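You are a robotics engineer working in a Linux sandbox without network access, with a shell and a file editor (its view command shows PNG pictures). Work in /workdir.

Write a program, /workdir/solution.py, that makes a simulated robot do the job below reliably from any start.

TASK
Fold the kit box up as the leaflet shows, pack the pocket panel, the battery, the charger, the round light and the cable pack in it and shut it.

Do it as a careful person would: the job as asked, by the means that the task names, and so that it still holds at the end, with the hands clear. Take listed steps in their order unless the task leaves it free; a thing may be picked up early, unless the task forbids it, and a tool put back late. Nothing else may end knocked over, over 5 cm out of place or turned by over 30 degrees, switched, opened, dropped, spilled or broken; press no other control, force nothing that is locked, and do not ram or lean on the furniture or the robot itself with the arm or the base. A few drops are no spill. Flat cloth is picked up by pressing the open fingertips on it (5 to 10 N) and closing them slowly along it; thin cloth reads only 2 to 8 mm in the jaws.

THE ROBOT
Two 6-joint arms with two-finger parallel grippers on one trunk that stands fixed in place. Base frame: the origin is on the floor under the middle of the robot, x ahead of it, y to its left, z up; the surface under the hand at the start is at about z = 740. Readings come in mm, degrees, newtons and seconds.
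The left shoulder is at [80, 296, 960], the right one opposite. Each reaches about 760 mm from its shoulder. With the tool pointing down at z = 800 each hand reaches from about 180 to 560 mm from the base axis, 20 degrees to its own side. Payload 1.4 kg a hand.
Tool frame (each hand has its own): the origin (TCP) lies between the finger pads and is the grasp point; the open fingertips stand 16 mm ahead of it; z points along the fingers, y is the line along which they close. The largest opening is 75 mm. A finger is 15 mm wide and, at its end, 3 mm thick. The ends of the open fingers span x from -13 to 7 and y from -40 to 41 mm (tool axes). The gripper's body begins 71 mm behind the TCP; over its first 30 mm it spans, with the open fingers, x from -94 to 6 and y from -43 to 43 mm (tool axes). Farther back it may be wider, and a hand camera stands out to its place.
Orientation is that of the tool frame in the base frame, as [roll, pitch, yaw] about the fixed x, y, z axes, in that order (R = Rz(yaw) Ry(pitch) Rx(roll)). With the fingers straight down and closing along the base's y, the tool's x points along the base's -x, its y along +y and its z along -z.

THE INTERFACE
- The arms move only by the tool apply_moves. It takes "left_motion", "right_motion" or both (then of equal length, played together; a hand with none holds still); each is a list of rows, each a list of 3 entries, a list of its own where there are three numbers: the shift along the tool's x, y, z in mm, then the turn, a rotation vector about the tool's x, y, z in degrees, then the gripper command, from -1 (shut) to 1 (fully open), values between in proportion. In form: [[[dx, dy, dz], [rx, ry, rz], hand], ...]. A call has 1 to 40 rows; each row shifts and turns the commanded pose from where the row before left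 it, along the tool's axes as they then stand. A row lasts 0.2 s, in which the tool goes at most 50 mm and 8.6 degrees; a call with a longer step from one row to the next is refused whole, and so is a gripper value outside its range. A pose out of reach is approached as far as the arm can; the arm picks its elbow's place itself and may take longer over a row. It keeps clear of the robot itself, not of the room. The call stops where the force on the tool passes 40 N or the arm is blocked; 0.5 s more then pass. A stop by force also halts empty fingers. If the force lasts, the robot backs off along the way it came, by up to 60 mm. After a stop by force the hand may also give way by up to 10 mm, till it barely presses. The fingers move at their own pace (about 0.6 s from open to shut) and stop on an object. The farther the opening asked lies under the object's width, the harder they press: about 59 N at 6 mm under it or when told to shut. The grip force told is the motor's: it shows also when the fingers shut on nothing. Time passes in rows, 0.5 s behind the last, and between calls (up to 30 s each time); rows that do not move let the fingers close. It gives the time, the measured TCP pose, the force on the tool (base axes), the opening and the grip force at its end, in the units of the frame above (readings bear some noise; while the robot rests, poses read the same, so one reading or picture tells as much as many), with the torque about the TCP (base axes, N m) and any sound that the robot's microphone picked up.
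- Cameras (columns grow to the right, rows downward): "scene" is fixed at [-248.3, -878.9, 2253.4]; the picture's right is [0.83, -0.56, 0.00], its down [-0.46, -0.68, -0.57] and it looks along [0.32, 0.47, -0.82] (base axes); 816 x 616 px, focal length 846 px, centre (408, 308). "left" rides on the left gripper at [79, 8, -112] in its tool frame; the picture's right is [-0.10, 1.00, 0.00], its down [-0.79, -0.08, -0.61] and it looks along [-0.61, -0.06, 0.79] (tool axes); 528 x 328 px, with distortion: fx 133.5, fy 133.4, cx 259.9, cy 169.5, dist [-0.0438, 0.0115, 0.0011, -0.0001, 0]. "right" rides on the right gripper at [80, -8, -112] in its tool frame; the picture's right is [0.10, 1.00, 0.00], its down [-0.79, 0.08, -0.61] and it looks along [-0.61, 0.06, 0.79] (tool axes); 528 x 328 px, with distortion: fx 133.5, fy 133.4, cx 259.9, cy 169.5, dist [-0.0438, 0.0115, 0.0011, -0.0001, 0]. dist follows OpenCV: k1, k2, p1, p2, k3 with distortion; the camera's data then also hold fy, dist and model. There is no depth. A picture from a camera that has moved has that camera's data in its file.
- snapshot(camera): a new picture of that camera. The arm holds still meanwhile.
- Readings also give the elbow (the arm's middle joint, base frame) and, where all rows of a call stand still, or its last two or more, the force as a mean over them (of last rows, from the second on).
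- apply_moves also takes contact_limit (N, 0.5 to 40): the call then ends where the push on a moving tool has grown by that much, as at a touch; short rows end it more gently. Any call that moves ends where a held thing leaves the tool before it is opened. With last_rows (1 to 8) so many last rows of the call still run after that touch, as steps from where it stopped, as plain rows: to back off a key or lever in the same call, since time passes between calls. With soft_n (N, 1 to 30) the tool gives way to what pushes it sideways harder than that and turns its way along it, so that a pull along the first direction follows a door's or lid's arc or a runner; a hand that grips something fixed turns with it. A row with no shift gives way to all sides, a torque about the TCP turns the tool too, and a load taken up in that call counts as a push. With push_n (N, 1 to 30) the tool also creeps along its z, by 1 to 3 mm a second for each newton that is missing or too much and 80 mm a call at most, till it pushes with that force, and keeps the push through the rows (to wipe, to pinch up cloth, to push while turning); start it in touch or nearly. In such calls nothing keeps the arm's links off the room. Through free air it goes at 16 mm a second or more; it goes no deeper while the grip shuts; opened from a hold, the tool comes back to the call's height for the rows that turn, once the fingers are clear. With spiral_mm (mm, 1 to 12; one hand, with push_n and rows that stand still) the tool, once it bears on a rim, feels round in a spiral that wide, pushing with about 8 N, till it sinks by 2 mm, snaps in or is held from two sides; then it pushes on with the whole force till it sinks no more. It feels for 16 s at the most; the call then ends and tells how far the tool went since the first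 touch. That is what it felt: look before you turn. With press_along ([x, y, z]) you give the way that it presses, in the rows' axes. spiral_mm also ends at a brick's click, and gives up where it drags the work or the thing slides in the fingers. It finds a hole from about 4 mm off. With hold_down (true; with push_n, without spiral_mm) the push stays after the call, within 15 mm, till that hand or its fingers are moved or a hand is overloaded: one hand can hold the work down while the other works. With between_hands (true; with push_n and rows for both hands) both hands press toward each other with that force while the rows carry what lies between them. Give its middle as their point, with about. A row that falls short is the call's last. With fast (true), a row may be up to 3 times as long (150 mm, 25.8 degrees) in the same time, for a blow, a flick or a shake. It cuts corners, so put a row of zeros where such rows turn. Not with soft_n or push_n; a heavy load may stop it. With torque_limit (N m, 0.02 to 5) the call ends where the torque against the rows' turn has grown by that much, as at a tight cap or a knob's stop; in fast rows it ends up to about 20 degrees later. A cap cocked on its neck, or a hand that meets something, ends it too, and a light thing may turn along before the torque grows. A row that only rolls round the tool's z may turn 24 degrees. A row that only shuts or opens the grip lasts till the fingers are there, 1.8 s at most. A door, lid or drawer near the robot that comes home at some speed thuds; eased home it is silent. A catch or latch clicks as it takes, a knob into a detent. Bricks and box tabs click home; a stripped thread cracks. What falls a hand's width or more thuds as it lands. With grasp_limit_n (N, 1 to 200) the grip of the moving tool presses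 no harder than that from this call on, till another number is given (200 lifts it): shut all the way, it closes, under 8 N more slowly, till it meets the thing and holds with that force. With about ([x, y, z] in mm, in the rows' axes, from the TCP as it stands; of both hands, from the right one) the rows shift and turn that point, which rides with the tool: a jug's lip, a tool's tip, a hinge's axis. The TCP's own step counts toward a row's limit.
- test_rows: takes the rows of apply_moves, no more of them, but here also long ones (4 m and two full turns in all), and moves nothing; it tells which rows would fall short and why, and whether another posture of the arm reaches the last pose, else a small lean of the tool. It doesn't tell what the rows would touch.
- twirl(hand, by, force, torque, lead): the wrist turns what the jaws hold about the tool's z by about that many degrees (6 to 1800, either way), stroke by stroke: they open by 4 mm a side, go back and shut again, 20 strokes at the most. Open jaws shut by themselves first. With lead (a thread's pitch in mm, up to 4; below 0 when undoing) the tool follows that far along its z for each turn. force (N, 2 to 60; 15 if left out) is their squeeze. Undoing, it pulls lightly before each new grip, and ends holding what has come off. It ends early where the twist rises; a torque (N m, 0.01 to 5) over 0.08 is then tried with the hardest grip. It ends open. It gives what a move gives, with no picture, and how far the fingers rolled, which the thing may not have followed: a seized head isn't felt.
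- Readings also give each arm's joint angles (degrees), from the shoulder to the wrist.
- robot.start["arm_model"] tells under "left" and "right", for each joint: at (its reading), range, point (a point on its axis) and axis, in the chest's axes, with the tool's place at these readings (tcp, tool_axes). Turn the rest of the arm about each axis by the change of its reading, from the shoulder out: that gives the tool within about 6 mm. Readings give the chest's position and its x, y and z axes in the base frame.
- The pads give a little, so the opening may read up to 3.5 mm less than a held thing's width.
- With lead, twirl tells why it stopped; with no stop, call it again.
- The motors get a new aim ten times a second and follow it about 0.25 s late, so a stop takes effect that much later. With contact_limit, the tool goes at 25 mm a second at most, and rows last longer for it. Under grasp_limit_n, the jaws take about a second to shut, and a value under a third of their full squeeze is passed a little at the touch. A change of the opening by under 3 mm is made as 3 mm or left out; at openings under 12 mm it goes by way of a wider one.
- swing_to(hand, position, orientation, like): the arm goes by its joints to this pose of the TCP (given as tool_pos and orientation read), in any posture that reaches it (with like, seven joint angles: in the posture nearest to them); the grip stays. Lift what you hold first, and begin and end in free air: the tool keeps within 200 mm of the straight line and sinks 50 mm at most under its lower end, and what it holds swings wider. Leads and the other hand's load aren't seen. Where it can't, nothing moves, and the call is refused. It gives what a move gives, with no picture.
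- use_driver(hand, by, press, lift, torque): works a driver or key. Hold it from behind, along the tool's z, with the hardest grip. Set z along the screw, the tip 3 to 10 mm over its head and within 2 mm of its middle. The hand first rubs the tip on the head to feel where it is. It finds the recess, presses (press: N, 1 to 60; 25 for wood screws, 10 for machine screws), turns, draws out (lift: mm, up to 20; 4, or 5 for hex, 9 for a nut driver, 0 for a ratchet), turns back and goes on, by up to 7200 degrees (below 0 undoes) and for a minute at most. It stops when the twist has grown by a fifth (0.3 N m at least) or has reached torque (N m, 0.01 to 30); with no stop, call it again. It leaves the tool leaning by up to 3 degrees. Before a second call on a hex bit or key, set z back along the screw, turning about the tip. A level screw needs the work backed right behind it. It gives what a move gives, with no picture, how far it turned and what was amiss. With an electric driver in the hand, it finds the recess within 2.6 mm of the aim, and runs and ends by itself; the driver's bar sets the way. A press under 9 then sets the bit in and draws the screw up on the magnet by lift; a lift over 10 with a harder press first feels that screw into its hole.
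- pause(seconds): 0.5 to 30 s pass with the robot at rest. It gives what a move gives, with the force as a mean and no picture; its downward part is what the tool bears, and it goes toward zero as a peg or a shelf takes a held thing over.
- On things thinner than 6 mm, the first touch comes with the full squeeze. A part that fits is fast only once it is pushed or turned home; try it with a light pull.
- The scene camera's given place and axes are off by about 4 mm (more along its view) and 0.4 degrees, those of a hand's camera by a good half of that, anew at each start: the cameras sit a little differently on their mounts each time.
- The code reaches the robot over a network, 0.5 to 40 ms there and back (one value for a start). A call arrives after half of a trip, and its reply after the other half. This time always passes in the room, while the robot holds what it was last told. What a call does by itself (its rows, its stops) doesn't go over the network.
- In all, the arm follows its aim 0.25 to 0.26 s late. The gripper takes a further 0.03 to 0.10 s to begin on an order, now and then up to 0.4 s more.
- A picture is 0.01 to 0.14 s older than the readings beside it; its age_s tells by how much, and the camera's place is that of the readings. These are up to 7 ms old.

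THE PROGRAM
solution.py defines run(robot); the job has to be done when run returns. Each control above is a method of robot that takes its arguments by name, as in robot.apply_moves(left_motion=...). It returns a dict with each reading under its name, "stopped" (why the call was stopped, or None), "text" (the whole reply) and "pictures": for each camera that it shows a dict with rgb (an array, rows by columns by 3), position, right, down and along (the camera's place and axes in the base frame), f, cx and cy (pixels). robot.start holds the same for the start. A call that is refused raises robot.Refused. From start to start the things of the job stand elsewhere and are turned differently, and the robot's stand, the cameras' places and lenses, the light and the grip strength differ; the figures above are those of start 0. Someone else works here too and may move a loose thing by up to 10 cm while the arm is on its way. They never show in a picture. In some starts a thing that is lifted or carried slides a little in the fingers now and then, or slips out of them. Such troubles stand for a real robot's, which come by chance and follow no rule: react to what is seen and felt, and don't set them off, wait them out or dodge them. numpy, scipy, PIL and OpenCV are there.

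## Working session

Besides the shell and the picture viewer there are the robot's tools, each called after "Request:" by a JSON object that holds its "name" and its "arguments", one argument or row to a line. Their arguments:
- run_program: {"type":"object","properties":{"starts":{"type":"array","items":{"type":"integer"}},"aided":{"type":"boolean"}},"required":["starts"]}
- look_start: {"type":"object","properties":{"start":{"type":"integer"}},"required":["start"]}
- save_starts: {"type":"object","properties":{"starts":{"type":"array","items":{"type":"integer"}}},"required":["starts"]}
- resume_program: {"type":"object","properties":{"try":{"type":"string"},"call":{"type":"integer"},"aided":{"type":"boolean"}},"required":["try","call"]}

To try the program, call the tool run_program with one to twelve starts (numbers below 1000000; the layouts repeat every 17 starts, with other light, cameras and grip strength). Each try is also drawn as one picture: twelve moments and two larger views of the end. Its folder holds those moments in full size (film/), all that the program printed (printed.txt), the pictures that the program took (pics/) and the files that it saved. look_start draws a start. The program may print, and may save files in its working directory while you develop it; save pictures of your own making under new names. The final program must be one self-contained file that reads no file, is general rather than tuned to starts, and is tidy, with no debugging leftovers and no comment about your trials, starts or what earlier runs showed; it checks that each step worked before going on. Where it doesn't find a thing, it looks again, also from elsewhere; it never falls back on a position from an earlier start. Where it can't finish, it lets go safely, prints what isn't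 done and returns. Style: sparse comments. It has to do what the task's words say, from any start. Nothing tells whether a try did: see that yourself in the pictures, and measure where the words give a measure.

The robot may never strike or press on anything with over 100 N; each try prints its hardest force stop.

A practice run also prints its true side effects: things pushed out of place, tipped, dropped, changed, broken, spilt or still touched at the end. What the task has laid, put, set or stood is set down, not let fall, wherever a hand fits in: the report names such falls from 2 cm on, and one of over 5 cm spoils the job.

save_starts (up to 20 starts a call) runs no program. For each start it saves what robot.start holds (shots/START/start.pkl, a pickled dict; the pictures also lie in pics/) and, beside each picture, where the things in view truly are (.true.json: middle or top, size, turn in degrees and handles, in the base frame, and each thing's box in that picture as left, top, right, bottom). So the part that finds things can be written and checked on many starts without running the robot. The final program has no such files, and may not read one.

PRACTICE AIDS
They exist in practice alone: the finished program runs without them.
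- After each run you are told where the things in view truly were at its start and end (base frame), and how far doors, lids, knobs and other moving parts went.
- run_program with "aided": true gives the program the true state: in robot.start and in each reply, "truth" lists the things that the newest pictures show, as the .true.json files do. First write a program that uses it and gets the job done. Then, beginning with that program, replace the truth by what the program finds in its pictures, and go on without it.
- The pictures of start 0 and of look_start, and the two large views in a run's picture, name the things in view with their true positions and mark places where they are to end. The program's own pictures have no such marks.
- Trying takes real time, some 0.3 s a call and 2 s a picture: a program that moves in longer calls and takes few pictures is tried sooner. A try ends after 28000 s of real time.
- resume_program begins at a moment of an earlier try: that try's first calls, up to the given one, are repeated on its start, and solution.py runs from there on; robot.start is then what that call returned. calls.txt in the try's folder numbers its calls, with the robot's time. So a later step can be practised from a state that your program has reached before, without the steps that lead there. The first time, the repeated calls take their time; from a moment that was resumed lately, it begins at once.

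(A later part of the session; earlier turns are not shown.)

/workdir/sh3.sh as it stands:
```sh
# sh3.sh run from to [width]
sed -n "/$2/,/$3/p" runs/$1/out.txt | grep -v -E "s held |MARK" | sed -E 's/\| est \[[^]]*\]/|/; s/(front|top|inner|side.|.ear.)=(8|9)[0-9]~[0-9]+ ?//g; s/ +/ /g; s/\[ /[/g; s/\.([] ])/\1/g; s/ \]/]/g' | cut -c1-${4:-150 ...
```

```bash
cd /workdir; cat src/pack.py src/top.py
```

```text
SQUEEZE = 30.0


class Packer(Folder):
    def check_packed(self, name):
        """An item is packed when it lies near its slot, clear of where the lid's wings and flap come down."""
        pose = inv(self.world.box()) @ self.items[name]
        x, y, _ = apply(pose, item_outline(name)).T
        if abs(x).max() < 90 and y.min() > -88 and y.max() < 75 and gap(pose, slot(self.world, name))[0] < 14:
            self.finished.add(name)
            del self.items[name]

    def sight(self, hand, name, near, reach, floor=None):
        """Where this hand's camera shows an item within reach of a place, or None."""
        if floor is None:
            floor = CARD * (abs(apply(inv(self.world.box()), near)[:2]).max() < 100)
        area = self.table_top & (np.linalg.norm((MAP - near)[..., :2], axis=-1) < reach)
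        pose = find_item(self.world, [self.arms.picture(hand)], self.table_colours, name, area, floor, near)
        self.note('sight', None if pose is None else np.r_[pose[:3, 3], atan2d(pose[1, 0], pose[0, 0])], self.arms.robot.item(name))  # DEV
        return pose

    def seek(self, name):
        self.items.pop(name, None)
        for views in (VIEWS, FAR_VIEWS):
            self.find_items(self.look_around(views), [name])
            if name in self.items:
                return
        raise Failed(f'the {name} is not to be seen')

    def choose_grip(self, name, pose):
        """The cost of the best way to pack an item, its hand, and its grip as it takes and as it leaves the item."""
        grips, plans = ways_for(self.world, name), []
        pairs = [[a.cost if (a.lean, a.width) == (b.lean, b.width) else np.inf for b in grips] for a in grips]
        taking = stack([stack([grip.station, grip.station.raised(50)]) for grip in grips]).within(pose)
        leaving = stack([stack(grip.sketch()) for grip in grips]).within(self.world.box())
        for hand in HANDS:
            taken = hardship(self.world, hand, taking, self.obstacles([name]), spare=6)[0].max(1)
            left = hardship(self.world, hand, leaving, self.obstacles(ITEMS), spare=6)[0].max(1)
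            total = taken[:, None] + left + pairs + 4 * (hand != nearer_hand(pose))
            i, j = np.unravel_index(total.argmin(), total.shape)
            plans.append((total.min(), hand, grips[i], grips[j], left.min()))
        return min(plans, key=lambda plan: plan[0])

    def draw_nearer(self, name):
        """Drag an item under the shut fingertips to where it can be taken."""
        pose, points, (turns, tilts) = self.items[name], self.obstacles([name]), leanings((0, 15, 25, 35, 45))
        tree, hand, plans = cKDTree(points), nearer_hand(pose), []
        touch = Station(apply(pose, ITEMS[name][2] * EZ), turns, 0)
        for heading, far in product(range(0, 360, 30), (40, 80, 120)):
            shift = rz(heading) @ EX * far
            trail = apply(pose, item_points(name)) + np.linspace(0.3 * shift, shift, 6)[:, None]
            if tree.query(trail)[0].min() > 8 and trail[..., 0].min() > self.world.table_edge + 10:
                costs = np.max([hardship(self.world, hand, touch.but(place=touch.place + by), points)[0]
                                for by in (30 * EZ, 0, shift)], 0) + tilts / 20
                later = self.choose_grip(name, frame(None, 0.85 * shift) @ pose)[0]
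                plans.append((costs.min() + min(later, 30 + later / 100) + far / 100, turns[costs.argmin()], shift))
        cost, R, shift = min(plans, key=lambda plan: plan[0], default=(np.inf, None, None))
        print('DRAG', hand, round(cost, 1), shift)  # DEV
        if cost > 60:
            raise Failed(f'the {name} is out of reach')
        self.hand, touch = hand, touch.but(R=R)
        self.travel({hand: touch.raised(30), OTHER[hand]: REST[OTHER[hand]]})
        seen = self.sight(hand, name, pose[:3, 3], 40)
        touch = touch.but(place=apply(pose if seen is None else seen, ITEMS[name][2] * EZ))
        self.move({hand: [touch.raised(6), touch, touch.but(force=-4 * EZ)]}, 8)
        touch = touch.but(place=touch.place + self.arms.miss(hand), force=2.5 * unit(shift) - 5 * EZ)
        self.note('touch', self.arms.miss(hand))  # DEV
        end = touch.but(place=touch.place + shift)
        self.move({hand: [touch, end, end.raised(0), end.raised(45)]}, 8)
        self.items[name] = frame(None, shift) @ pose

    def take(self, name, grip):
        """Pick an item up. Gives the station that it was taken at, or None if it is not where it was thought to be."""
        hand, pose = self.hand, self.items[name]
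        self.travel({**REST, hand: grip.raised(50).within(pose)})
        seen = self.sight(hand, name, self.items.pop(name)[:3, 3], 140)
        if seen is None:
            return None
        like = np.arange(0, 360, 1 if ITEMS[name][0] == ITEMS[name][1] else 180)
        seen = min(seen @ frame(rz(like)), key=lambda T: gap(T, pose)[1])
        if np.max(np.divide(gap(seen, pose), (20, 12))) > 1:
            self.items[name] = seen
            return None
        around = grip.within(seen)
        self.move({hand: [around.raised(40), around.raised(20), around, around]}, 10)
        self.note('around', self.arms.miss(hand))  # DEV
        if self.arms.miss(hand)[2] > 7:
            raise Failed(f'a finger came down on the {name}')
        shut = around.but(opening=0)
        self.move({hand: [shut] * 6 + [shut.raised(8), shut.raised(35)]}, grasp_limit_n=SQUEEZE)
        self.note('lifted', self.arms.miss(hand))  # DEV
        if self.arms.width(hand) < 10:
            raise Failed(f'the {name} is not in the hand')
        return shut

    def set_down(self, down):
        hand = self.hand
        self.move({hand: [down.raised(45), down.raised(24)]}, 14)
        down = down.but(place=down.place - np.clip(self.arms.miss(hand), -5, 5))
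        self.move({hand: [down.raised(22), down.raised(4), down, down.but(force=-3 * EZ)]}, 6)
        self.note('laid', self.arms.miss(hand))  # DEV
        down = down.raised(max(self.arms.miss(hand)[2] - 1, 0)).but(opening=self.arms.width(hand) + 8)
        self.move({hand: [down] * 5 + [down.raised(20), down.raised(70), *[down.raised(70).but(opening=75)] * 2]}, grasp_limit_n=200)

    def stow(self, name, grip):
        hand, grip, place = self.hand, grip.but(opening=0), slot(self.world, name)
        self.travel({hand: grip.raised(70).within(self.world.box() @ place)}, apply(inv(grip.pose()), item_points(name)))
        self.world.loosen(1, 0.3, 0.5)
        if self.look([['back']]) > 15:
            return self.stow(name, grip)
        held = self.arms.pose(hand) @ inv(grip.pose())
        seen = self.sight(hand, name, held[:3, 3], 50, held[2, 3] - TABLE)
        if seen is not None:
            along = unit(np.cross(grip.R[:, 1], EZ))
            slid = np.clip(apply(inv(held), seen[:3, 3]) @ along, -30, 30)
            print('slid', round(slid, 1))  # DEV
            grip = grip.but(place=grip.place - along * slid * (abs(slid) > 3))
        down = grip.within(self.world.box() @ place)
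        self.move({hand: [down.raised(66)]})
        self.set_down(down)
        seen = self.sight(hand, name, down.place, 60)
        if seen is not None:
            self.items[name] = seen

    def pack(self, name, taking, leaving):
        """Take an item to its slot; if that fails while it is still held, put it back."""
        source = self.take(name, taking)
        try:
            if source:
                self.stow(name, leaving)
        except Failed:
            self.arms.wait(1)
            if self.arms.width(self.hand) > 10 and self.arms.opening[self.hand] == 0:
                self.travel({self.hand: source.raised(45)}, apply(inv(taking.pose()), item_points(name)))
                self.set_down(source)
            raise


STAGES = (('side+', 'side-'), ('fear+', 'fear-', 'bear+', 'bear-'), ('front',), ('wing+', 'wing-'), ('flap',), ('back',),
          tuple(ITEMS), ('lid',))
# The least angle at which a fold that is let go counts as made, and the step after which it cannot be mended.
ENOUGH = {'side': (80, 'front'), 'fear': (72, 'front'), 'bear': (80, 'back'), 'wing': (87, 'back'), 'flap': (57, 'back'),
          'back': (22, 'lid'), 'lid': (86, None)}
STEP_NAMES = {'side': 'raising the sides', 'fear': 'turning the front ears in', 'bear': 'turning the back ears in',
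              'fron': 'locking the front wall', 'wing': "folding the lid's wings", 'flap': "folding the lid's flap",
              'back': 'raising the back wall', 'lid': 'shutting the lid'}


def disturbed_by(name):
    """The groups of folds that a step may leave at any angle."""
    if 'ear' in name:
        return [[name], [PANELS[name][0]]]
    return [Roll.CHAIN if name == 'front' else Rear.CHAIN if name in (*Rear.CHAIN, *ITEMS) else [name]]


class Job(Packer):
    def left_to_do(self):
        """The steps still open, stage by stage."""
        for name in CREASES:
            least, lock = ENOUGH.get(name[:4], (None, None))
            if least and self.world.fold(name) >= least:
                self.finished.add(name)
            elif least and self.world.fold(name) < least - 4 and lock not in self.finished:
                self.finished.discard(name)
        return [names for stage in STAGES if (names := [name for name in stage if name not in self.finished])]

    def plan(self, names):
        plans = []
        for name in names:
            plans.append(self.choose(name))
            if plans[-1][0] < AWKWARD:
                break
        return min(plans, key=lambda plan: plan[0])

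    def fold_next(self, names, later):
        plan = self.plan(names)
        for _ in range(3):
            if plan[0] < AWKWARD or not self.relocate([names, *later], lambda trial: trial.plan(names)[0], plan[0]):
                break
            plan = self.plan(names)
        if plan[0] > 45:
            raise Failed('the hands find no room')
        way = self.prepare(plan)
        {Lift: self.fold_flat, Twist: self.fold_ear, Roll: self.fold_front, Rear: self.fold_back, Shut: self.fold_lid}[type(way)](way)
        self.withdraw()
        self.look(disturbed_by(way.name))
        if not later:
            self.travel(REST)
            self.world.loosen(2, 1, 3)
            self.look(disturbed_by(way.name), (*HANDS, 'scene'))
        self.mark(way.name)  # DEV

    def pack_next(self, names, later):
        name = names[0]
        if name not in self.items:
            self.seek(name)
        else:
            pose = self.items[name]
            cost, self.hand, taking, leaving, cramped = self.choose_grip(name, pose)
            print('GRIP', name, self.hand, round(cost, 1), taking.width, taking.lean)  # DEV
            if cost < 25:
                self.pack(name, taking.station, leaving.station)
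            elif cramped < 20 or not self.relocate([names, *later], lambda trial: trial.choose_grip(name, pose)[-1], cramped):
                self.draw_nearer(name)
        if name in self.items:
            self.check_packed(name)
        self.mark(name)  # DEV

    def recover(self, names):
        for _ in range(3):
            self.let_go()
            with suppress(Failed):
                self.take_view(VIEWS[0])
                break
        self.world.loosen(8, 2, 4)
        self.look(2 * [group for name in names for group in disturbed_by(name)], (*HANDS, 'scene'))

    def do(self):
        self.survey()
        self.mark('cal')  # DEV
        tries = Counter()
        while stages := self.left_to_do():
            names, packing = stages[0], stages[0][0] in ITEMS
            tries[tuple(names)] += 1
            if tries[tuple(names)] > (14 if packing else 8):
                raise Failed('a step keeps failing')
            try:
                (self.pack_next if packing else self.fold_next)(names, stages[1:])
            except Failed as trouble:
                print(f'Trying again, as {trouble}.')
                self.recover(names)


def run(robot):
    job = Job(robot)
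    try:
        job.do()
        print('The box is folded, packed and shut.')
    except Failed as trouble:
        job.let_go()
        steps = [STEP_NAMES.get(name[:4], f'packing the {name}') for names in job.left_to_do() for name in names]
        print(f'Stopped, as {trouble}. Not done: {", ".join(dict.fromkeys(steps))}.')
```

```bash
cd /workdir; cat src/kin.py src/box.py src/ctl.py
```

```text
import re
from collections import Counter, namedtuple
from contextlib import suppress
from copy import copy, deepcopy
from functools import partial
from itertools import product

import cv2
import numpy as np
from scipy.interpolate import interp1d
from scipy.spatial import cKDTree
from scipy.spatial.transform import Rotation

HANDS = ('left', 'right')
SIDE = {'left': 1, 'right': -1}
OTHER = {'left': 'right', 'right': 'left'}
TABLE = 740.0
DOWN = np.diag([-1.0, 1.0, -1.0])
EX, EY, EZ = np.eye(3)


def rot(v):
    return cv2.Rodrigues(np.radians(np.asarray(v, float)))[0]


def rotvec(R):
    return Rotation.from_matrix(R).as_rotvec(degrees=True)


def about(axis, angle):
    angle, i, j = np.radians(angle), (axis + 1) % 3, (axis + 2) % 3
    R = np.zeros(np.shape(angle) + (3, 3))
    R[..., axis, axis] = 1
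    R[..., i, i] = R[..., j, j] = np.cos(angle)
    R[..., j, i] = np.sin(angle)
    R[..., i, j] = -R[..., j, i]
    return R


rx, ry, rz = (partial(about, axis) for axis in range(3))


def frame(R=None, p=(0, 0, 0)):
    R = np.eye(3) if R is None else R
    T = np.zeros(np.broadcast_shapes(R.shape[:-2], np.shape(p)[:-1]) + (4, 4))
    T[..., :3, :3], T[..., :3, 3], T[..., 3, 3] = R, p, 1
    return T


def inv(T):
    return frame(T[:3, :3].T, -T[:3, :3].T @ T[:3, 3])


def apply(T, p):
    return np.asarray(p, float) @ T[:3, :3].T + T[:3, 3]


def unit(v):
    return np.asarray(v, float) / np.linalg.norm(v)


def wrap(a):
    return (a + 180) % 360 - 180


def sind(a):
    return np.sin(np.radians(a))


def cosd(a):
    return np.cos(np.radians(a))


def atan2d(y, x):
    return np.degrees(np.arctan2(y, x))


# Joints: base yaw, shoulder, elbow, wrist pitch, wrist yaw, roll; the same signs for both arms.
Q_LOW = np.array([-140, -88, 2, -88, -88, -118.0])
Q_HIGH = np.array([140, 118, 152, 88, 88, 118.0])
WRIST_TO_TCP = np.array([44, 0, 166.3])


def chain(hand, q):
    """Tool pose, and a point and an axis for each joint."""
    q = np.moveaxis(q, -1, 0)
    R1 = rz(q[0])
    p1 = R1[..., 2] * 960 + (60, 300 * SIDE[hand], 0)
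    p2 = p1 + R1[..., 0] * 20
    p3 = p2 + (R1 @ ry(q[1]))[..., 2] * 264
    p4 = p3 + R1 @ ry(q[1] + q[2] - 90) @ (245, 0, 60)
    R4 = R1 @ ry(q[1] + q[2] + q[3] - 180)
    p5 = p4 - R4[..., 2] * 74
    R5 = R4 @ rx(q[4])
    R = R5 @ rz(q[5]) @ DOWN
    points = np.stack([p1, p2, p3, p4, p5, p5], -2)
    axes = np.stack([R1[..., 2], R1[..., 1], R1[..., 1], R1[..., 1], R4[..., 0], R5[..., 2]], -2)
    return frame(R, p5 + R @ WRIST_TO_TCP), points, axes


def fk(hand, q):
    return chain(hand, q)[0]


def ik(hand, T):
    """Joints for a tool pose; beyond the arm's reach the elbow is given as over-stretched."""
    R = T[..., :3, :3]
    x, y, z = np.moveaxis(T[..., :3, 3] - R @ WRIST_TO_TCP - (60, 300 * SIDE[hand], 960), -1, 0)
    yaw = atan2d(y, x)
    M = rz(-yaw) @ R @ DOWN
    pitch = atan2d(M[..., 0, 2], M[..., 2, 2])
    side = -np.degrees(np.arcsin(np.clip(M[..., 1, 2], -1, 1)))
    roll = atan2d(M[..., 1, 0], M[..., 1, 1])
    r, z = np.hypot(x, y) - 20 + 74 * sind(pitch), z + 74 * cosd(pitch)
    d, a, b = np.hypot(r, z), 264.0, np.hypot(245, 60)
    bend = np.degrees(np.arccos(np.clip((d * d - a * a - b * b) / (2 * a * b), -1, 1)))
    shoulder = atan2d(r, z) - atan2d(b * sind(bend), a + b * cosd(bend))
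    elbow = bend + atan2d(60, 245) - np.maximum(d - a - b, 0) / 2
    return np.stack([yaw, shoulder, elbow, pitch + 180 - shoulder - elbow, side, roll], -1)


def slack(q):
    """The margin in degrees to the nearest limit of a joint, or to a stretch at which force readings run wild."""
    bend = q[..., 2] - 13.8
    stretch = np.where(bend > 0, 258 * (1 - cosd(bend / 2)), bend) - 5.5
    return np.minimum(np.minimum(q - Q_LOW, Q_HIGH - q).min(-1), stretch)


def read_pose(reply, hand):
    R = Rotation.from_euler('xyz', reply[hand + '_orientation'], degrees=True).as_matrix()
    return frame(R, reply[hand + '_tool_pos'])


def between(A, B, t):
    R = A[:3, :3] @ rot(rotvec(A[:3, :3].T @ B[:3, :3]) * t)
    return frame(R, A[:3, 3] * (1 - t) + B[:3, 3] * t)


def gap(A, B):
    return np.linalg.norm(A[:3, 3] - B[:3, 3]), np.linalg.norm(rotvec(A[:3, :3].T @ B[:3, :3]))


# The blank, in its own frame: x across, y toward the front wall, z up from the table.
CARD = 3.0


def both_halves(half):
    return half + [(-x, y) for x, y in half[::-1]]


def blank_panels():
    """name: (parent, point on the crease, axis of folding, outline)."""
    panels = {
        'base': (None, None, None, both_halves([(101.5, -91.5), (101.5, 91.5)])),
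        'front': ('base', (0, 91.5), EX, both_halves([(102.8, 91.5), (102.8, 144.5)])),
        'top': ('front', (0, 144.5), EX, both_halves([(99, 144.5), (98.8, 151.5)])),
        'inner': ('top', (0, 151.5), EX, both_halves(
            [(98.8, 151.5), (96.2, 203), (73.5, 203), (73, 206), (40, 206), (39.5, 203)])),
        'back': ('base', (0, -91.5), -EX, both_halves([(101.5, -144.5), (101.5, -91.5)])),
        'lid': ('back', (0, -144.5), -EX, both_halves([(97, -317.7), (97, -144.5)])),
        'flap': ('lid', (0, -317.7), -EX, both_halves([(80.4, -363.2), (92.8, -317.7)])),
    }
    for s, tag in ((1, '+'), (-1, '-')):
        def put(name, parent, point, axis, outline):
            panels[name + tag] = (parent, (s * point[0], point[1]), axis, [(s * x, y) for x, y in outline])
        put('side', 'base', (101.5, 0), -s * EY, [(101.5, -88.3), (154.6, -88.3), (154.6, 88.3), (101.5, 88.3)])
        for e, name in ((1, 'fear'), (-1, 'bear')):
            ear = [(105.5, 88.3), (152.8, 88.3), (152.8, 129), (142.7, 148.5), (105.5, 148.5)]
            put(name, 'side' + tag, (128, e * 88.3), e * EX, [(x, e * y) for x, y in ear])
        put('wing', 'lid', (97, -230), -s * EY, [(97, -311.5), (142.4, -294.4), (142.4, -201), (130, -176.3),
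                                                 (113.8, -157.6), (97, -151)])
    for name, (parent, point, axis, outline) in panels.items():
        outline = np.array(outline, float)
        if cv2.contourArea(outline.astype('f4'), True) < 0:
            outline = outline[::-1]
        panels[name] = (parent, point and np.array([*point, CARD / 2]), axis, outline)
    return panels


PANELS = blank_panels()
NAMES = list(PANELS)
CREASES = NAMES[1:]


def panel_poses(angles):
    poses = {'base': np.eye(4)}
    for name, angle in zip(CREASES, angles):
        parent, point, axis, _ = PANELS[name]
        R = rot(axis * angle)
        poses[name] = poses[parent] @ frame(R, point - R @ point)
    return poses


def posed(**angles):
    return panel_poses([angles.get(name, 0) for name in CREASES])


def outline_samples(step=4.0):
    points, normals, owner = [], [], []
    for k, name in enumerate(NAMES):
        outline = PANELS[name][3]
        for a, b in zip(outline, np.roll(outline, -1, 0)):
            length = np.linalg.norm(b - a)
            d = (b - a) / length
            if length > 12:
                for t in np.linspace(4, length - 4, int((length - 8) / step) + 1):
                    points.append([*(a + d * t), 0])
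                    normals.append([d[1], -d[0], 0])
                    owner.append(k)
    return np.array(points), np.array(normals), np.array(owner)


EDGE_POINTS, EDGE_NORMALS, EDGE_OWNER = outline_samples()
RIMS = {name: np.insert(np.vstack(np.linspace(outline, np.roll(outline, -1, 0), 10, False, axis=1)), 2, CARD / 2, 1)
        for name, (*_, outline) in PANELS.items()}


def inside(outline, p):
    a, b = outline, np.roll(outline, -1, 0)
    x, y = p[:, :1], p[:, 1:2]
    crossing = (a[:, 1] > y) != (b[:, 1] > y)
    at = a[:, 0] + (y - a[:, 1]) * (b[:, 0] - a[:, 0]) / (b[:, 1] - a[:, 1] + 1e-9)
    return (crossing & (x < at)).sum(1) % 2 == 1


def cast(poses, rays):
    """For rays from the origin of the poses' frame: the first panel that each meets (-1: none), and how far."""
    which, far = np.full(len(rays), -1), np.full(len(rays), np.inf)
    for k, T in enumerate(poses):
        origin, d = inv(T)[:3, 3], rays @ T[:3, :3]
        for z in (0, CARD):
            t = (z - origin[2]) / (d[:, 2] + 1e-12)
            hit = (t > 0) & (t < far)
            hit[hit] = inside(PANELS[NAMES[k]][3], origin + d[hit] * t[hit, None])
            which[hit], far[hit] = k, t[hit]
    return which, far


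class Failed(Exception):
    pass


# Degrees that a joint yields for one N m: in its motor, and unread behind it.
GIVE = np.degrees(1 / np.array([300, 350, 300, 13, 13, 10.0]))
FLEX = np.array([0.03, 0.03, 0.05, 0.35, 0.8, 0.8])
TIP = np.array([0, 0, 16.0])


class Station:
    """Where a point of the tool stands, how the tool is turned and opened, and the force that the point exerts."""

    def __init__(self, place, R, opening, force=(0, 0, 0), point=TIP):
        self.place, self.R, self.opening, self.force, self.point = (
            np.asarray(v, float) for v in (place, R, opening, force, point))

    def pose(self):
        return frame(self.R, self.place - (self.R @ self.point[..., None])[..., 0])

    def but(self, **changes):
        return Station(**{**vars(self), **changes})

    def within(self, T):
        return self.but(place=apply(T, self.place), R=T[:3, :3] @ self.R, force=self.force @ T[:3, :3].T)

    def raised(self, by):
        return self.but(place=self.place + by * EZ, force=0 * self.force)

    def toward(self, goal, t):
        mixed = {key: value + (vars(goal)[key] - value) * t for key, value in vars(self).items()}
        return Station(**mixed).but(R=self.R @ rot(rotvec(self.R.T @ goal.R) * t))


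def stack(stations):
    return Station(**{key: [vars(s)[key] for s in stations] for key in vars(stations[0])})


def postures(world, hand, station):
    """The joints as they stand at a station, and as they must be commanded for its force."""
    q = world.joints_for(hand, station.pose())
    T, points, axes = chain(hand, q)
    at = T[..., :3, 3] + (T[..., :3, :3] @ station.point[..., None])[..., 0]
    torques = (np.cross(at[..., None, :] - points, station.force[..., None, :]) * axes).sum(-1) / 1000
    return q, q + torques * (GIVE + FLEX)


class Arms:
    """Moves the tools to true poses, by way of the world's picture of the arms' errors."""

    def __init__(self, robot, world):
        self.robot, self.world, self.reply = robot, world, robot.start
        self.command = {h: read_pose(self.reply, h) for h in HANDS}
        self.opening = {h: min(75.0, self.width(h)) for h in HANDS}
        self.settled = {h: 1 for h in HANDS}
        self.station = {h: None for h in HANDS}
        self.heard, self.rows_sent = '', 0

    def joints(self, hand):
        q = ik(hand, read_pose(self.reply, hand))
        return q - FLEX / GIVE * (self.commanded(hand) - q)

    def commanded(self, hand):
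        return ik(hand, self.command[hand])

    def pose(self, hand):
        return self.world.tool(hand, self.joints(hand))

    def aim(self, hand):
        if self.station[hand]:
            return self.station[hand]
        T = self.world.tool(hand, self.commanded(hand))
        return Station(apply(T, TIP), T[:3, :3], self.opening[hand])

    def miss(self, hand):
        """How far the working point stands from its station."""
        aim = self.aim(hand)
        return apply(self.pose(hand), aim.point) - aim.place

    def force(self, hand):
        return np.array(self.reply[hand + '_ft_force'])

    def width(self, hand):
        return self.reply[hand + '_grip_width']

    def picture(self, camera):
        data = self.robot.snapshot(camera=camera)['pictures'][camera]
        return Picture(camera, data, self.joints(camera) if camera in HANDS else None)

    def wait(self, seconds):
        self.reply = self.robot.pause(seconds=seconds)
        self.heard += self.reply.get('heard') or ''

    def play(self, tracks, free=False, **options):
        """tracks: for each hand, a commanded pose and an opening for each row. True if all rows ran."""
        count = len(next(iter(tracks.values())))
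        size = int(np.ceil(count / np.ceil(count / 40)))
        for first in range(0, count, size):
            motions, self.rows_sent, before = {}, first, dict(self.command)
            for hand, track in tracks.items():
                rows = motions[hand + '_motion'] = []
                for T, opening in track[first:first + size]:
                    D, grip = inv(self.command[hand]) @ T, float(np.clip(opening / 37.5 - 1, -1, 1))
                    rows.append([D[:3, 3].tolist(), rotvec(D[:3, :3]).tolist(), grip])
                    self.command[hand], self.opening[hand] = T, float(opening)
                self.station[hand] = None
            try:
                self.reply = self.robot.apply_moves(**motions, **options)
            except self.robot.Refused as refusal:
                self.command = before
                print('!! refused', refusal)  # DEV
                raise Failed('a move was refused') from refusal
            self.heard += self.reply.get('heard') or ''
            self.robot.log[-1][2]['cmd'] = dict(self.command)  # DEV
            short = [h for h in HANDS if any(key.startswith(h + ' hand out of reach') for key in self.reply)]
            if short or self.reply['stopped']:
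                print('!!', self.robot.n, self.reply['stopped'], [v for k, v in self.reply.items() if 'out of reach' in k])  # DEV
                for hand in tracks if self.reply['stopped'] else short:
                    self.command[hand], self.settled[hand] = read_pose(self.reply, hand), 1
                return False
        for hand in tracks if free else ():
            self.settled[hand] = min(self.settled[hand] + 1, 8)
            self.command[hand] = between(self.command[hand], read_pose(self.reply, hand), 1 / self.settled[hand])
        return True

    def move(self, paths, step=12.0, yielding=False, **options):
        """paths: for each hand, as many stations to pass on straight lines.

        Card that yields between the fingers reads as a lost grip; with yielding, the move then goes on.
        """
        rows = {h: [self.aim(h)] for h in paths}
        for goals in zip(*paths.values()):
            starts, count = [rows[h][-1] for h in paths], 1
            for start, goal in zip(starts, goals):
                shift, turn = gap(start.pose(), goal.pose())
                change = np.linalg.norm(goal.force - start.force)
                count = max(count, np.ceil(shift / step), np.ceil(max(turn / 8, shift / 40) + change / 5))
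            for hand, start, goal in zip(paths, starts, goals):
                rows[hand] += [start.toward(goal, t / count) for t in np.arange(1, count + 1)]
        tracks = {}
        for hand in paths:
            stations = stack(rows[hand][1:])
            q = postures(self.world, hand, stations)[1]
            if slack(q).min() < -1:
                print('reach', hand, q[slack(q).argmin()], stations.place[slack(q).argmin()])  # DEV
                raise Failed(f'the {hand} hand does not reach')
            tracks[hand] = list(zip(fk(hand, q), stations.opening))
        if self.play(tracks, **options):
            self.station.update({h: paths[h][-1] for h in paths})
            return True
        if yielding and (stop := re.search(r'row (\d+).*left the tool', self.reply['stopped'] or '')):
            rest = {h: rows[h][self.rows_sent + int(stop[1]) + 1:] or rows[h][-1:] for h in paths}
            return self.move(rest, step, yielding, **options)
        return False

    def swing(self, routes, openings, pace):
        """Through free air, along these finely spaced joint angles; pace: the millimetres of a row at each of them."""
        shifts = [np.linalg.norm(np.diff(fk(h, q)[:, :3, 3], axis=0), axis=1) for h, q in routes.items()]
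        turns = [np.linalg.norm(np.diff(q, axis=0), axis=1) * 3.3 for q in routes.values()]
        clock = np.r_[0, np.cumsum(np.max(shifts + turns, 0) / pace[1:] + 1e-6)]
        count = int(clock[-1] + 3)
        speed = np.minimum(np.minimum(np.arange(count), np.arange(count)[::-1]) + 1, 3)
        times = np.cumsum(speed) / speed.sum() * clock[-1]
        tracks = {h: [(T, openings[h]) for T in fk(h, interp1d(clock, q, axis=0)(times))] for h, q in routes.items()}
        return self.play(tracks, free=True, fast=True)
```

```bash
cd /workdir; cat src/plan.py src/job.py
```

```text
def hand_balls():
    """x, y, z, radius, and the finger that the ball rides on."""
    balls = [(-46, 0, -115, 34, 0), (-44, 0, -166, 43, 0), (84, 0, -118, 24, 0), (45, 0, -120, 15, 0),
             (12, 0, -118, 15, 0)]
    for s in (-1, 1):
        balls += [(0, s, 11, 6, s), (-4, 3 * s, -5, 10, s), (-12, 5 * s, -28, 17, s), (-12, 13 * s, -55, 17, s),
                  (-45, 12 * s, -52, 18, s), (-78, 12 * s, -62, 17, s), (-16, 26 * s, -82, 22, 0),
                  (-74, 26 * s, -82, 22, 0)]
    return np.array(balls, float)


HAND_BALLS = hand_balls()
RADII = np.r_[HAND_BALLS[:, 3], 42, 45, 38, 38, 38, 38, 45, 43, 43, 43, 43, 48]
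REST = {h: np.array([SIDE[h] * 25, 10, 100, 70, 0, 0.0]) for h in HANDS}
ROUTE_STEPS = 51
Route = namedtuple('Route', 'q balls room cost length')


def told_body(hand, q, opening):
    """Centres of the balls that cover a hand and its arm, as the robot takes them to be."""
    T, points, axes = chain(hand, q)
    local = HAND_BALLS[:, :3] + np.multiply.outer(opening, np.outer(HAND_BALLS[:, 4], EY / 2))
    gripper = local @ np.swapaxes(T[..., :3, :3], -1, -2) + T[..., None, :3, 3]
    motor = points[..., 4:5, :] + 68 * axes[..., 4:5, :]
    forearm = np.linspace(points[..., 3, :], points[..., 2, :], 5, endpoint=False, axis=-2)
    upper_arm = np.linspace(points[..., 2, :], points[..., 1, :], 6, axis=-2)
    return np.concatenate([gripper, motor, forearm, upper_arm], -2)


def body(world, hand, q, opening):
    beyond, foot = world.arm_errors(hand, q)
    return apply(foot, told_body(hand, q + beyond, opening))


def room_between(a, b):
    squares = (a * a).sum(-1)[..., None] + (b * b).sum(-1)[..., None, :] - 2 * a @ np.swapaxes(b, -1, -2)
    return (np.sqrt(abs(squares)) - RADII[:, None] - RADII).min((-1, -2))


def room_to_trunk(balls):
    plate = np.linalg.norm(np.maximum(abs(balls - (0, 0, 826)) - (162, 433, 31), 0), axis=-1)
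    shoulders = np.linalg.norm(abs(balls) - np.clip(balls, (60, 300, 860), (60, 300, 960)), axis=-1) - 63
    return (np.minimum(plate, shoulders) - RADII)[..., :-4].min(-1)


def room_around(balls, points):
    """The gap from a body to these points, to the table and to the robot's trunk."""
    table = np.where(RADII > 12, balls[..., 2] - TABLE + 6, np.inf)
    things = cKDTree(points).query(balls, distance_upper_bound=90)[0] if len(points) else np.inf
    return np.minimum((np.minimum(table, things) - RADII).min(-1), room_to_trunk(balls))


def shortfall(value, wanted):
    """A cost that reaches 10 where nothing is left of the wanted margin."""
    return 10 * np.square(np.maximum(1 - value / wanted, 0))


def panel_samples(step=10.0):
    samples = {}
    for name, (_, _, _, outline) in PANELS.items():
        low, high = outline.min(0) + 0.5, outline.max(0) - 0.5
        grid = np.meshgrid(*[np.linspace(a, b, int((b - a) / step) + 2) for a, b in zip(low, high)], [CARD / 2])
        grid = np.stack(grid, -1).reshape(-1, 3)
        samples[name] = grid[inside(outline, grid)]
    return samples


PANEL_SAMPLES = panel_samples()


def card_points(world, without=(), **folds):
    """Points on the card that stands up, with some folds at other angles than now."""
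    poses = panel_poses([folds.get(name, world.fold(name)) for name in CREASES])
    points = np.vstack([apply(poses[name], PANEL_SAMPLES[name]) for name in NAMES if name not in without])
    return apply(world.box(), points[points[:, 2] > 9])


def leanings(tilts, roll_step=45, heading_step=30):
    """Tool orientations that lean to all sides by these angles and are rolled all round, and their tilts."""
    leans = [(tilt, heading) for tilt in tilts for heading in (range(0, 360, heading_step) if tilt else (0,))]
    pairs = [(rot(rz(heading) @ EY * tilt) @ rz(roll) @ DOWN, tilt)
             for tilt, heading in leans for roll in range(0, 360, roll_step)]
    return tuple(np.array(column) for column in zip(*pairs))


def hardship(world, hand, stations, points, spare=0):
    """The cost of standing at each station for want of reach, room or table, and the body there."""
    q, command = postures(world, hand, stations)
    balls = body(world, hand, q, stations.opening)
    margin = np.minimum(slack(q), slack(command))
    margin = np.minimum(margin, room_to_trunk(told_body(hand, command, stations.opening)) - 4)
    room = room_around(balls, points) + spare
    unborne = (stations.place[..., 2] < TABLE + 4.3) & (stations.place[..., 0] < world.table_edge + 12)
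    return shortfall(margin, 12) + shortfall(room, 12) + 50 * ((margin < 1) | unborne) + 20 * (room < 3), balls


def detours(hand, a, b):
    """Corners of joint paths from a to b: straight, lifted, and by way of places all over the table."""
    def lifted(q):
        higher = ik(hand, frame(None, np.outer(np.linspace(0, 80, 5), EZ)) @ fk(hand, q))
        return higher[max(np.flatnonzero(slack(higher) > 3), default=0)]

    yaw, reach, height = np.mgrid[-75:76:15, 250:501:80, 90:291:100].reshape(3, -1)
    places = rz(yaw)[..., 0] * reach[:, None] + np.outer(TABLE + height, EZ) + (60, 300 * SIDE[hand], 0)
    vias = ik(hand, frame(rz(yaw) @ ry((height - 70) / 7) @ DOWN, places))
    vias = np.vstack([vias[slack(vias) > 3], REST[hand]])
    vias[:, 5] = (a[5] + b[5]) / 2
    c, d = lifted(a), lifted(b)
    hoists = [(0, -up, bend, 0, 0, 0) for up, bend in ((0, 0), (10, 0), (20, 0), (28, 0), (30, 25))]
    return ([(a, *via, b) for via in [[], *vias[:, None]]] + [(a, c, via, d, b) for via in vias]
            + [(a, c, c + i, d + j, d, b) for i, j in product(hoists, hoists) if min(slack(c + i), slack(d + j)) > 0])


def rate_routes(world, hand, opening, points, load, corner_lists):
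    paths, lengths = [], []
    for corners in corner_lists:
        way = np.r_[0, np.cumsum(abs(np.diff(corners, axis=0) * (2, 2, 2, 1, 1, 1)).max(1) + 1e-3)]
        paths.append(interp1d(way, corners, axis=0)(np.linspace(0, way[-1], ROUTE_STEPS)))
        lengths.append(way[-1] / 300)
    q, length = np.array(paths), np.array(lengths)
    balls = body(world, hand, q, opening)
    room = np.minimum(room_around(balls, points), (balls[..., 2] - RADII).min(-1) - TABLE)
    cost = shortfall(slack(q), 4).mean(1)
    if load is not None:
        T = world.tool(hand, q)
        carried = load @ np.swapaxes(T[..., :3, :3], -1, -2) + T[..., None, :3, 3]
        height = carried[..., 2].min(-1) - TABLE
        room = np.min([room, height, cKDTree(points).query(carried, distance_upper_bound=60)[0].min(-1) - 5], 0)
        cost += height.max(1) / 150
    cost += shortfall(room, 25).mean(1) * length * 3 + shortfall(room, 10).max(1)
    return list(map(Route, q, balls, room, cost, length))


def route_options(world, hand, start, goal, opening, points, load):
    """The best few paths of one arm; where all are tight, they are bent at random for more room."""
    rate, chance = partial(rate_routes, world, hand, opening, points, load), np.random.default_rng(0)
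    routes = rate(detours(hand, start, goal))
    for spread in np.geomspace(14, 2, 16):
        routes.sort(key=lambda route: route.cost + route.length)
        if routes[0].cost < 2:
            break
        corners = np.repeat([route.q[::10] for route in routes[:5]], 12, 0)
        bends = chance.normal(size=(60, 1, 6)) * (chance.random((60, 4, 1)) < 0.6) + chance.normal(size=(60, 4, 6)) / 3
        corners[:, 1:-1] += bends * spread * (0.7, 0.7, 1, 1.5, 1.5, 2.5)
        routes += rate(corners)
    return (sorted(routes, key=lambda route: route.cost + route.length)[:3]
            + sorted(routes, key=lambda route: route.cost + route.length - SIDE[hand] * route.balls[25, 0, 1] / 100)[:2])


def find_routes(world, starts, goals, openings, points, loads):
    """Joint paths for both arms that keep clear of the points and of each other, and the room along them."""
    options = [route_options(world, h, starts[h], goals.get(h, starts[h]), openings[h], points, loads.get(h)) for h in HANDS]
    steps = np.arange(ROUTE_STEPS)
    early, late = np.r_[steps, 0 * steps + steps[-1]], np.r_[0 * steps, steps]
    plans = []
    for a, b, (i, j) in product(*options, ((steps, steps), (early, late), (late, early))):
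        length = max(a.length, b.length) + min(a.length, b.length) * (0.3 if i is j else 1)
        room = room_between(a.balls[i], b.balls[j])
        plans.append((a.cost + b.cost + length + shortfall(room.min(), 35), (room, a.room[i], b.room[j]), a.q[i], b.q[j]))
    _, rooms, *routes = min(plans, key=lambda plan: plan[0])
    if _ > 6: print('route', round(_, 1), np.min(rooms, 1).round(), np.argmin(rooms, 1))  # DEV
    return {h: q for h, q in zip(HANDS, routes) if h in goals or np.ptp(q, axis=0).max() > 1}, np.min(rooms, 0)


HOLD_FORCE = 24.0
HOLD_TURNS, HOLD_TILTS = leanings((0, 15, 30, 42))
# Joints of the left arm for looking around; the right arm's are mirrored.
VIEWS = [(-25, 10, 100, 70, 0, 0), (-25, 5, 125, 30, 0, 0), (-20, 15, 115, 45, 15, -50), (5, 10, 110, 60, -20, -70),
         (0, 10, 110, 55, 15, 60), (25, 10, 100, 55, 0, 0)]
FAR_VIEWS = [(yaw, 40, 70, 55, 0, roll) for yaw, roll in ((-20, 0), (5, -40), (30, 0), (5, 40))]
ASIDE = (72, 0, 100, 70, 0, -80)


def mirrored(q):
    return {'left': np.array(q, float), 'right': np.multiply(q, (-1.0, 1, 1, 1, -1, -1))}


def nearer_hand(pose):
    return HANDS[int(pose[1, 3] < 0)]


def item_points(name):
    corners = item_outline(name)
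    rim = np.vstack(np.linspace(corners, np.roll(corners, 1, 0), 32 // len(corners), False))
    return np.vstack([rim * scale + EZ * ITEMS[name][2] * level for scale, level in ((1, 0.1), (1, 1), (0.5, 1))])


class Worker:
    """Keeps track of what is on the table; one hand works on the box while the other holds it down."""

    def __init__(self, robot):
        self.world = World()
        self.arms = Arms(robot, self.world)
        self.leaflet, self.items, self.table_colours = np.zeros((0, 3)), {}, {}
        self.table_top = self.hand = self.hold = None
        self.finished, self.tried = set(), Counter()

    def things(self, without=()):
        items = [apply(T, item_points(name)) for name, T in self.items.items() if name not in without]
        return np.vstack([self.leaflet, *items])

    def obstacles(self, without=(), **folds):
        packed = [apply(self.world.box() @ slot(self.world, name), item_points(name))
                  for name in ITEMS if name in self.finished and name not in without]
        return np.vstack([self.things(without), card_points(self.world, without, **folds), *packed])

    def travel(self, goals, load=None):
        """Take the hands through free air to stations or joint angles. load: points that ride with the working hand."""
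        arms = self.arms
        stations = {h: goal for h, goal in goals.items() if isinstance(goal, Station)}
        ends = {**goals, **{h: self.world.joints_for(h, s.pose()) for h, s in stations.items()}}
        openings = {**arms.opening, **{h: s.opening for h, s in stations.items()}}
        if min(slack(q) for q in ends.values()) < -1:
            raise Failed('a place is out of reach')
        widths = {**openings, **({} if load is None else {self.hand: arms.width(self.hand)})}
        starts = {h: arms.commanded(h) for h in HANDS}
        routes, room = find_routes(self.world, starts, ends, widths, self.obstacles(), {self.hand: load})
        if not arms.swing(routes, openings, np.interp(room, (5, 40), (18, 50 if load is None else 30))):
            raise Failed('an arm was held up on its way')

    def move(self, paths, step=12.0, **options):
        if not self.arms.move(paths, step, **options):
            raise Failed('a hand was held up')

    def take_view(self, view):
        """Bring the hands to a view, or to rest where it has no room for them."""
        points = self.obstacles()
        self.travel({hand: q if room_around(body(self.world, hand, q, 75), points) > 25 or not len(points) else REST[hand]
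                     for hand, q in mirrored(view).items()})

    def look_around(self, views):
        pictures = []
        for view in (*views, ASIDE):
            with suppress(Failed):
                self.take_view(view)
            pictures += map(self.arms.picture, ['scene'] if view == ASIDE else HANDS)
        return pictures[-1:] + pictures[:-1]

    def survey(self):
        for _ in range(3):
            pictures = self.look_around(VIEWS)
            world = calibrate(pictures)
            if not world:
                continue
            self.table_colours = {c: table_colour(world, [p for p in pictures if p.camera == c]) for c in (*HANDS, 'scene')}
            self.table_top, leaflet = find_surroundings(world, pictures, self.table_colours)
            if leaflet is not None:
                self.world = self.arms.world = world
                self.leaflet, world.table_edge = leaflet, MAP[self.table_top][:, 0].min()
                return self.find_items(pictures, ITEMS)
        raise Failed('the flat box or the leaflet is not to be seen')

    def find_items(self, pictures, names):
        for name in names:
            pose = find_item(self.world, pictures, self.table_colours, name, self.table_top)
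            if pose is not None:
                self.items[name] = pose

    def look(self, unsure=(), cameras=HANDS):
        """Bring the box's pose and folds up to date. Gives how far the box lies from where it was thought to."""
        before, pictures = self.world.box(), list(map(self.arms.picture, cameras))
        counts = self.world.update(pictures, unsure)
        self.note('look', counts, est=True)  # DEV
        shift, turn = gap(before, self.world.box())
        return shift + 3 * turn

    def approach(self, stations):
        """Take the hands to stations given in the box's frame, or else to rest, and see where the box is."""
        self.travel({**REST, **{hand: s.within(self.world.box()) for hand, s in stations.items()}})
        if self.look() > 15:
            raise Failed('the box has moved')

    def choose(self, name):
        """The best plan for a fold: its cost, hand, way's number and way, and a station that holds the box down meanwhile."""
        ways = ways_for(self.world, name)
        box, spots = self.world.box(), ways[0].spots
        stations = stack([stack(way.sketch()) for way in ways]).within(box)
        holds = Station(spots[:, None, None] + np.outer((0, 70), EZ), HOLD_TURNS[:, None], 0,
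                        np.outer((-HOLD_FORCE, 0), EZ)).within(box)
        standing, best = self.obstacles(ways[0].moving), (np.inf,)
        swept = np.unique(np.vstack([self.obstacles(ways[0].held, **folds) for folds in [{}] + ways[0].swept()]), axis=0)
        for hand in HANDS:
            costs, balls = hardship(self.world, hand, stations, standing)
            costs = costs.max(1) + [way.cost + 1.5 * self.tried[name, hand, i] for i, way in enumerate(ways)]
            if costs.min() > min(best[0], 50):
                continue
            held, hold_balls = hardship(self.world, OTHER[hand], holds, swept)
            held = held.max(-1) + (HOLD_TILTS / 30) ** 4 + shortfall(holds.place[..., 0, 0] - self.world.table_edge, 80)
            for i in np.argsort(costs)[:10]:
                least = costs[i] + held + ways[i].spot_costs[:, None]
                for spot, turn in zip(*np.unravel_index(np.argsort(least, None)[:1500], least.shape)):
                    if least[spot, turn] > best[0] - 0.2:
                        break
                    total = least[spot, turn] + 2 * shortfall(room_between(hold_balls[spot, turn, :, None], balls[i]).min(), 45)
                    if total < best[0]:
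                        best = total, hand, i, ways[i], Station(spots[spot], HOLD_TURNS[turn], 0)
                        ways[i].more = np.array([costs[i], held[spot, turn], HOLD_TILTS[turn], *spots[spot, :2]])  # DEV
        return best

    def prepare(self, plan):
        """Bring one hand to the start of its way and hold the box down with the other."""
        _, self.hand, number, way, hold = plan
        print('PLAN', way.name, self.hand, way.tag, 'cost', round(plan[0], 1), way.more)  # DEV
        self.tried[way.name, self.hand, number] += 1
        holder = OTHER[self.hand]
        self.approach({self.hand: way.sketch()[0], holder: hold.raised(70)})
        hold = hold.within(self.world.box())
        self.move({holder: [hold.raised(12), hold.raised(4), hold, hold.but(force=-8 * EZ)]}, step=25)
        self.hold = hold.but(place=hold.place + self.arms.miss(holder))
        self.note('hold', self.arms.miss(holder))  # DEV
        if abs(self.arms.miss(holder)[2]) > 9:
            raise Failed('the holding hand does not bear on the card')
        return way

    def work(self, *stations, step=8.0, hold_force=HOLD_FORCE, **options):
        """Pass stations given in the box's frame. Gives how far off the last one the tool ends."""
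        box = self.world.box()
        paths = {self.hand: [s.within(box) for s in stations]}
        if self.hold:
            paths[OTHER[self.hand]] = [self.hold.but(force=(*-0.8 * s.force[:2], -hold_force)) for s in paths[self.hand]]
        self.move(paths, step, yielding=True, **options)
        return self.arms.miss(self.hand) @ box[:3, :3]

    def withdraw(self, height=75):
        """Ease off and lift both hands clear of the walls."""
        paths = {}
        for hand in HANDS:
            aim = self.arms.aim(hand)
            rise = max(TABLE + height - aim.place[2], 0)
            while rise > 0 and slack(self.world.joints_for(hand, aim.raised(rise).pose())) < 0:
                rise = max(rise - 5, 0)
            paths[hand] = [aim.raised(0), aim.raised(rise / 8), aim.raised(rise)]
        self.hold = None
        self.world.loosen(3, 1, 1)
        self.move(paths, step=25)

    def let_go(self):
        """After a mishap: stop pressing where the hands now stand, loosen their grip and lift them."""
        for _ in range(3):
            paths = {}
            for hand in HANDS:
                T, width = self.arms.pose(hand), self.arms.width(hand)
                grips = width > self.arms.opening[hand] + 1
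                paths[hand] = [Station(apply(T, TIP), T[:3, :3], min(width + 20 * grips, 75))] * 3
            try:
                self.move(paths, grasp_limit_n=200)
                return self.withdraw(85)
            except Failed:
                self.arms.wait(0.5)
```

```bash
cd /workdir; sh sh3.sh 061_start86 "GRIP pocket" "Not done" 170 | head -70
```

```text
GRIP pocket panel right 281.4 52 -24
DRAG right 9.3 [-120 0 0]
pocke 0.46 606s sight None true [770.0, -287.0, 748.0] -30.0 #237 b370,52,9 l=8 F [0.5 -0.3 -0.4] w0
608s touch [-12.3 1.4 -11.8] #238 b370,52,9 F [-3.3 -0.5 1.2] w0
GRIP pocket panel right 2.7 52 -24
pocke 0.21 617s sight None true [770.0, -287.0, 748.0] -30.0 #241 b370,52,9 F [5 -0.7 -0] w75
GRIP pocket panel right 647.5 52 24
DRAG right 113.0 [-120 0 0]
Trying again, as the pocket panel is out of reach.
647s look [216, 12, 305] #267 b370,52,9 | back=37~1 lid=10~1 flap=64~4 wing+=91~1 wing-=91~4
GRIP pocket panel right 646.3 52 24
DRAG right 112.7 [-120 0 0]
Trying again, as the pocket panel is out of reach.
670s look [216, 0, 306] #273 b370,52,9 | back=37~1 lid=11~2 flap=64~6 wing+=90~1 wing-=91~6
GRIP pocket panel right 646.3 52 24
DRAG right 112.7 [-120 0 0]
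Trying again, as the pocket panel is out of reach.
690s look [216, 0, 306] #279 b370,52,9 | back=37~1 lid=11~2 flap=64~7 wing+=90~1 wing-=91~7
GRIP pocket panel right 646.3 52 24
DRAG right 112.7 [-120 0 0]
Trying again, as the pocket panel is out of reach.
715s look [216, 0, 304] #285 b370,52,9 | back=36~1 lid=12~2 flap=64~8 wing+=90~1 wing-=91~8
GRIP pocket panel right 646.4 52 24
DRAG right 112.8 [-120 0 0]
Trying again, as the pocket panel is out of reach.
732s look [215, 0, 304] #291 b370,52,9 | back=36~1 lid=12~2 flap=65~9 wing+=90~1 wing-=91~9
GRIP pocket panel right 646.6 52 24
DRAG right 112.8 [-120 0 0]
Trying again, as the pocket panel is out of reach.
753s look [215, 0, 304] #297 b370,52,9 | back=36~1 lid=12~2 flap=65~10 wing+=90~1 wing-=91~10
GRIP pocket panel right 646.3 52 24
DRAG right 112.8 [-120 0 0]
Trying again, as the pocket panel is out of reach.
771s look [217, 0, 306] #303 b370,52,9 | back=37~1 lid=11~2 flap=65~11 wing+=90~1 wing-=92~11
GRIP pocket panel right 646.5 52 24
DRAG right 112.8 [-120 0 0]
Trying again, as the pocket panel is out of reach.
791s look [193, 0, 263] #309 b370,52,9 | back=37~1 lid=11~2 flap=65~11 wing+=91~1 wing-=92~12
GRIP pocket panel right 646.1 52 24
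DRAG right 112.8 [-120 0 0]
Trying again, as the pocket panel is out of reach.
815s look [192, 0, 305] #315 b370,52,9 | back=37~1 lid=11~2 flap=65~12 wing+=90~1 wing-=92~12
GRIP pocket panel right 645.8 52 24
DRAG right 112.7 [-120 0 0]
Trying again, as the pocket panel is out of reach.
834s look [186, 0, 263] #321 b370,52,9 | back=37~1 lid=11~2 flap=65~13 wing+=91~1 wing-=92~13
GRIP pocket panel right 645.7 52 24
DRAG right 112.8 [-120 0 0]
Trying again, as the pocket panel is out of reach.
852s look [187, 0, 306] #327 b370,52,9 | back=37~1 lid=11~2 flap=65~13 wing+=90~1 wing-=92~14
FAILED a step keeps failing ['do']
real 1158 cpu 388
```

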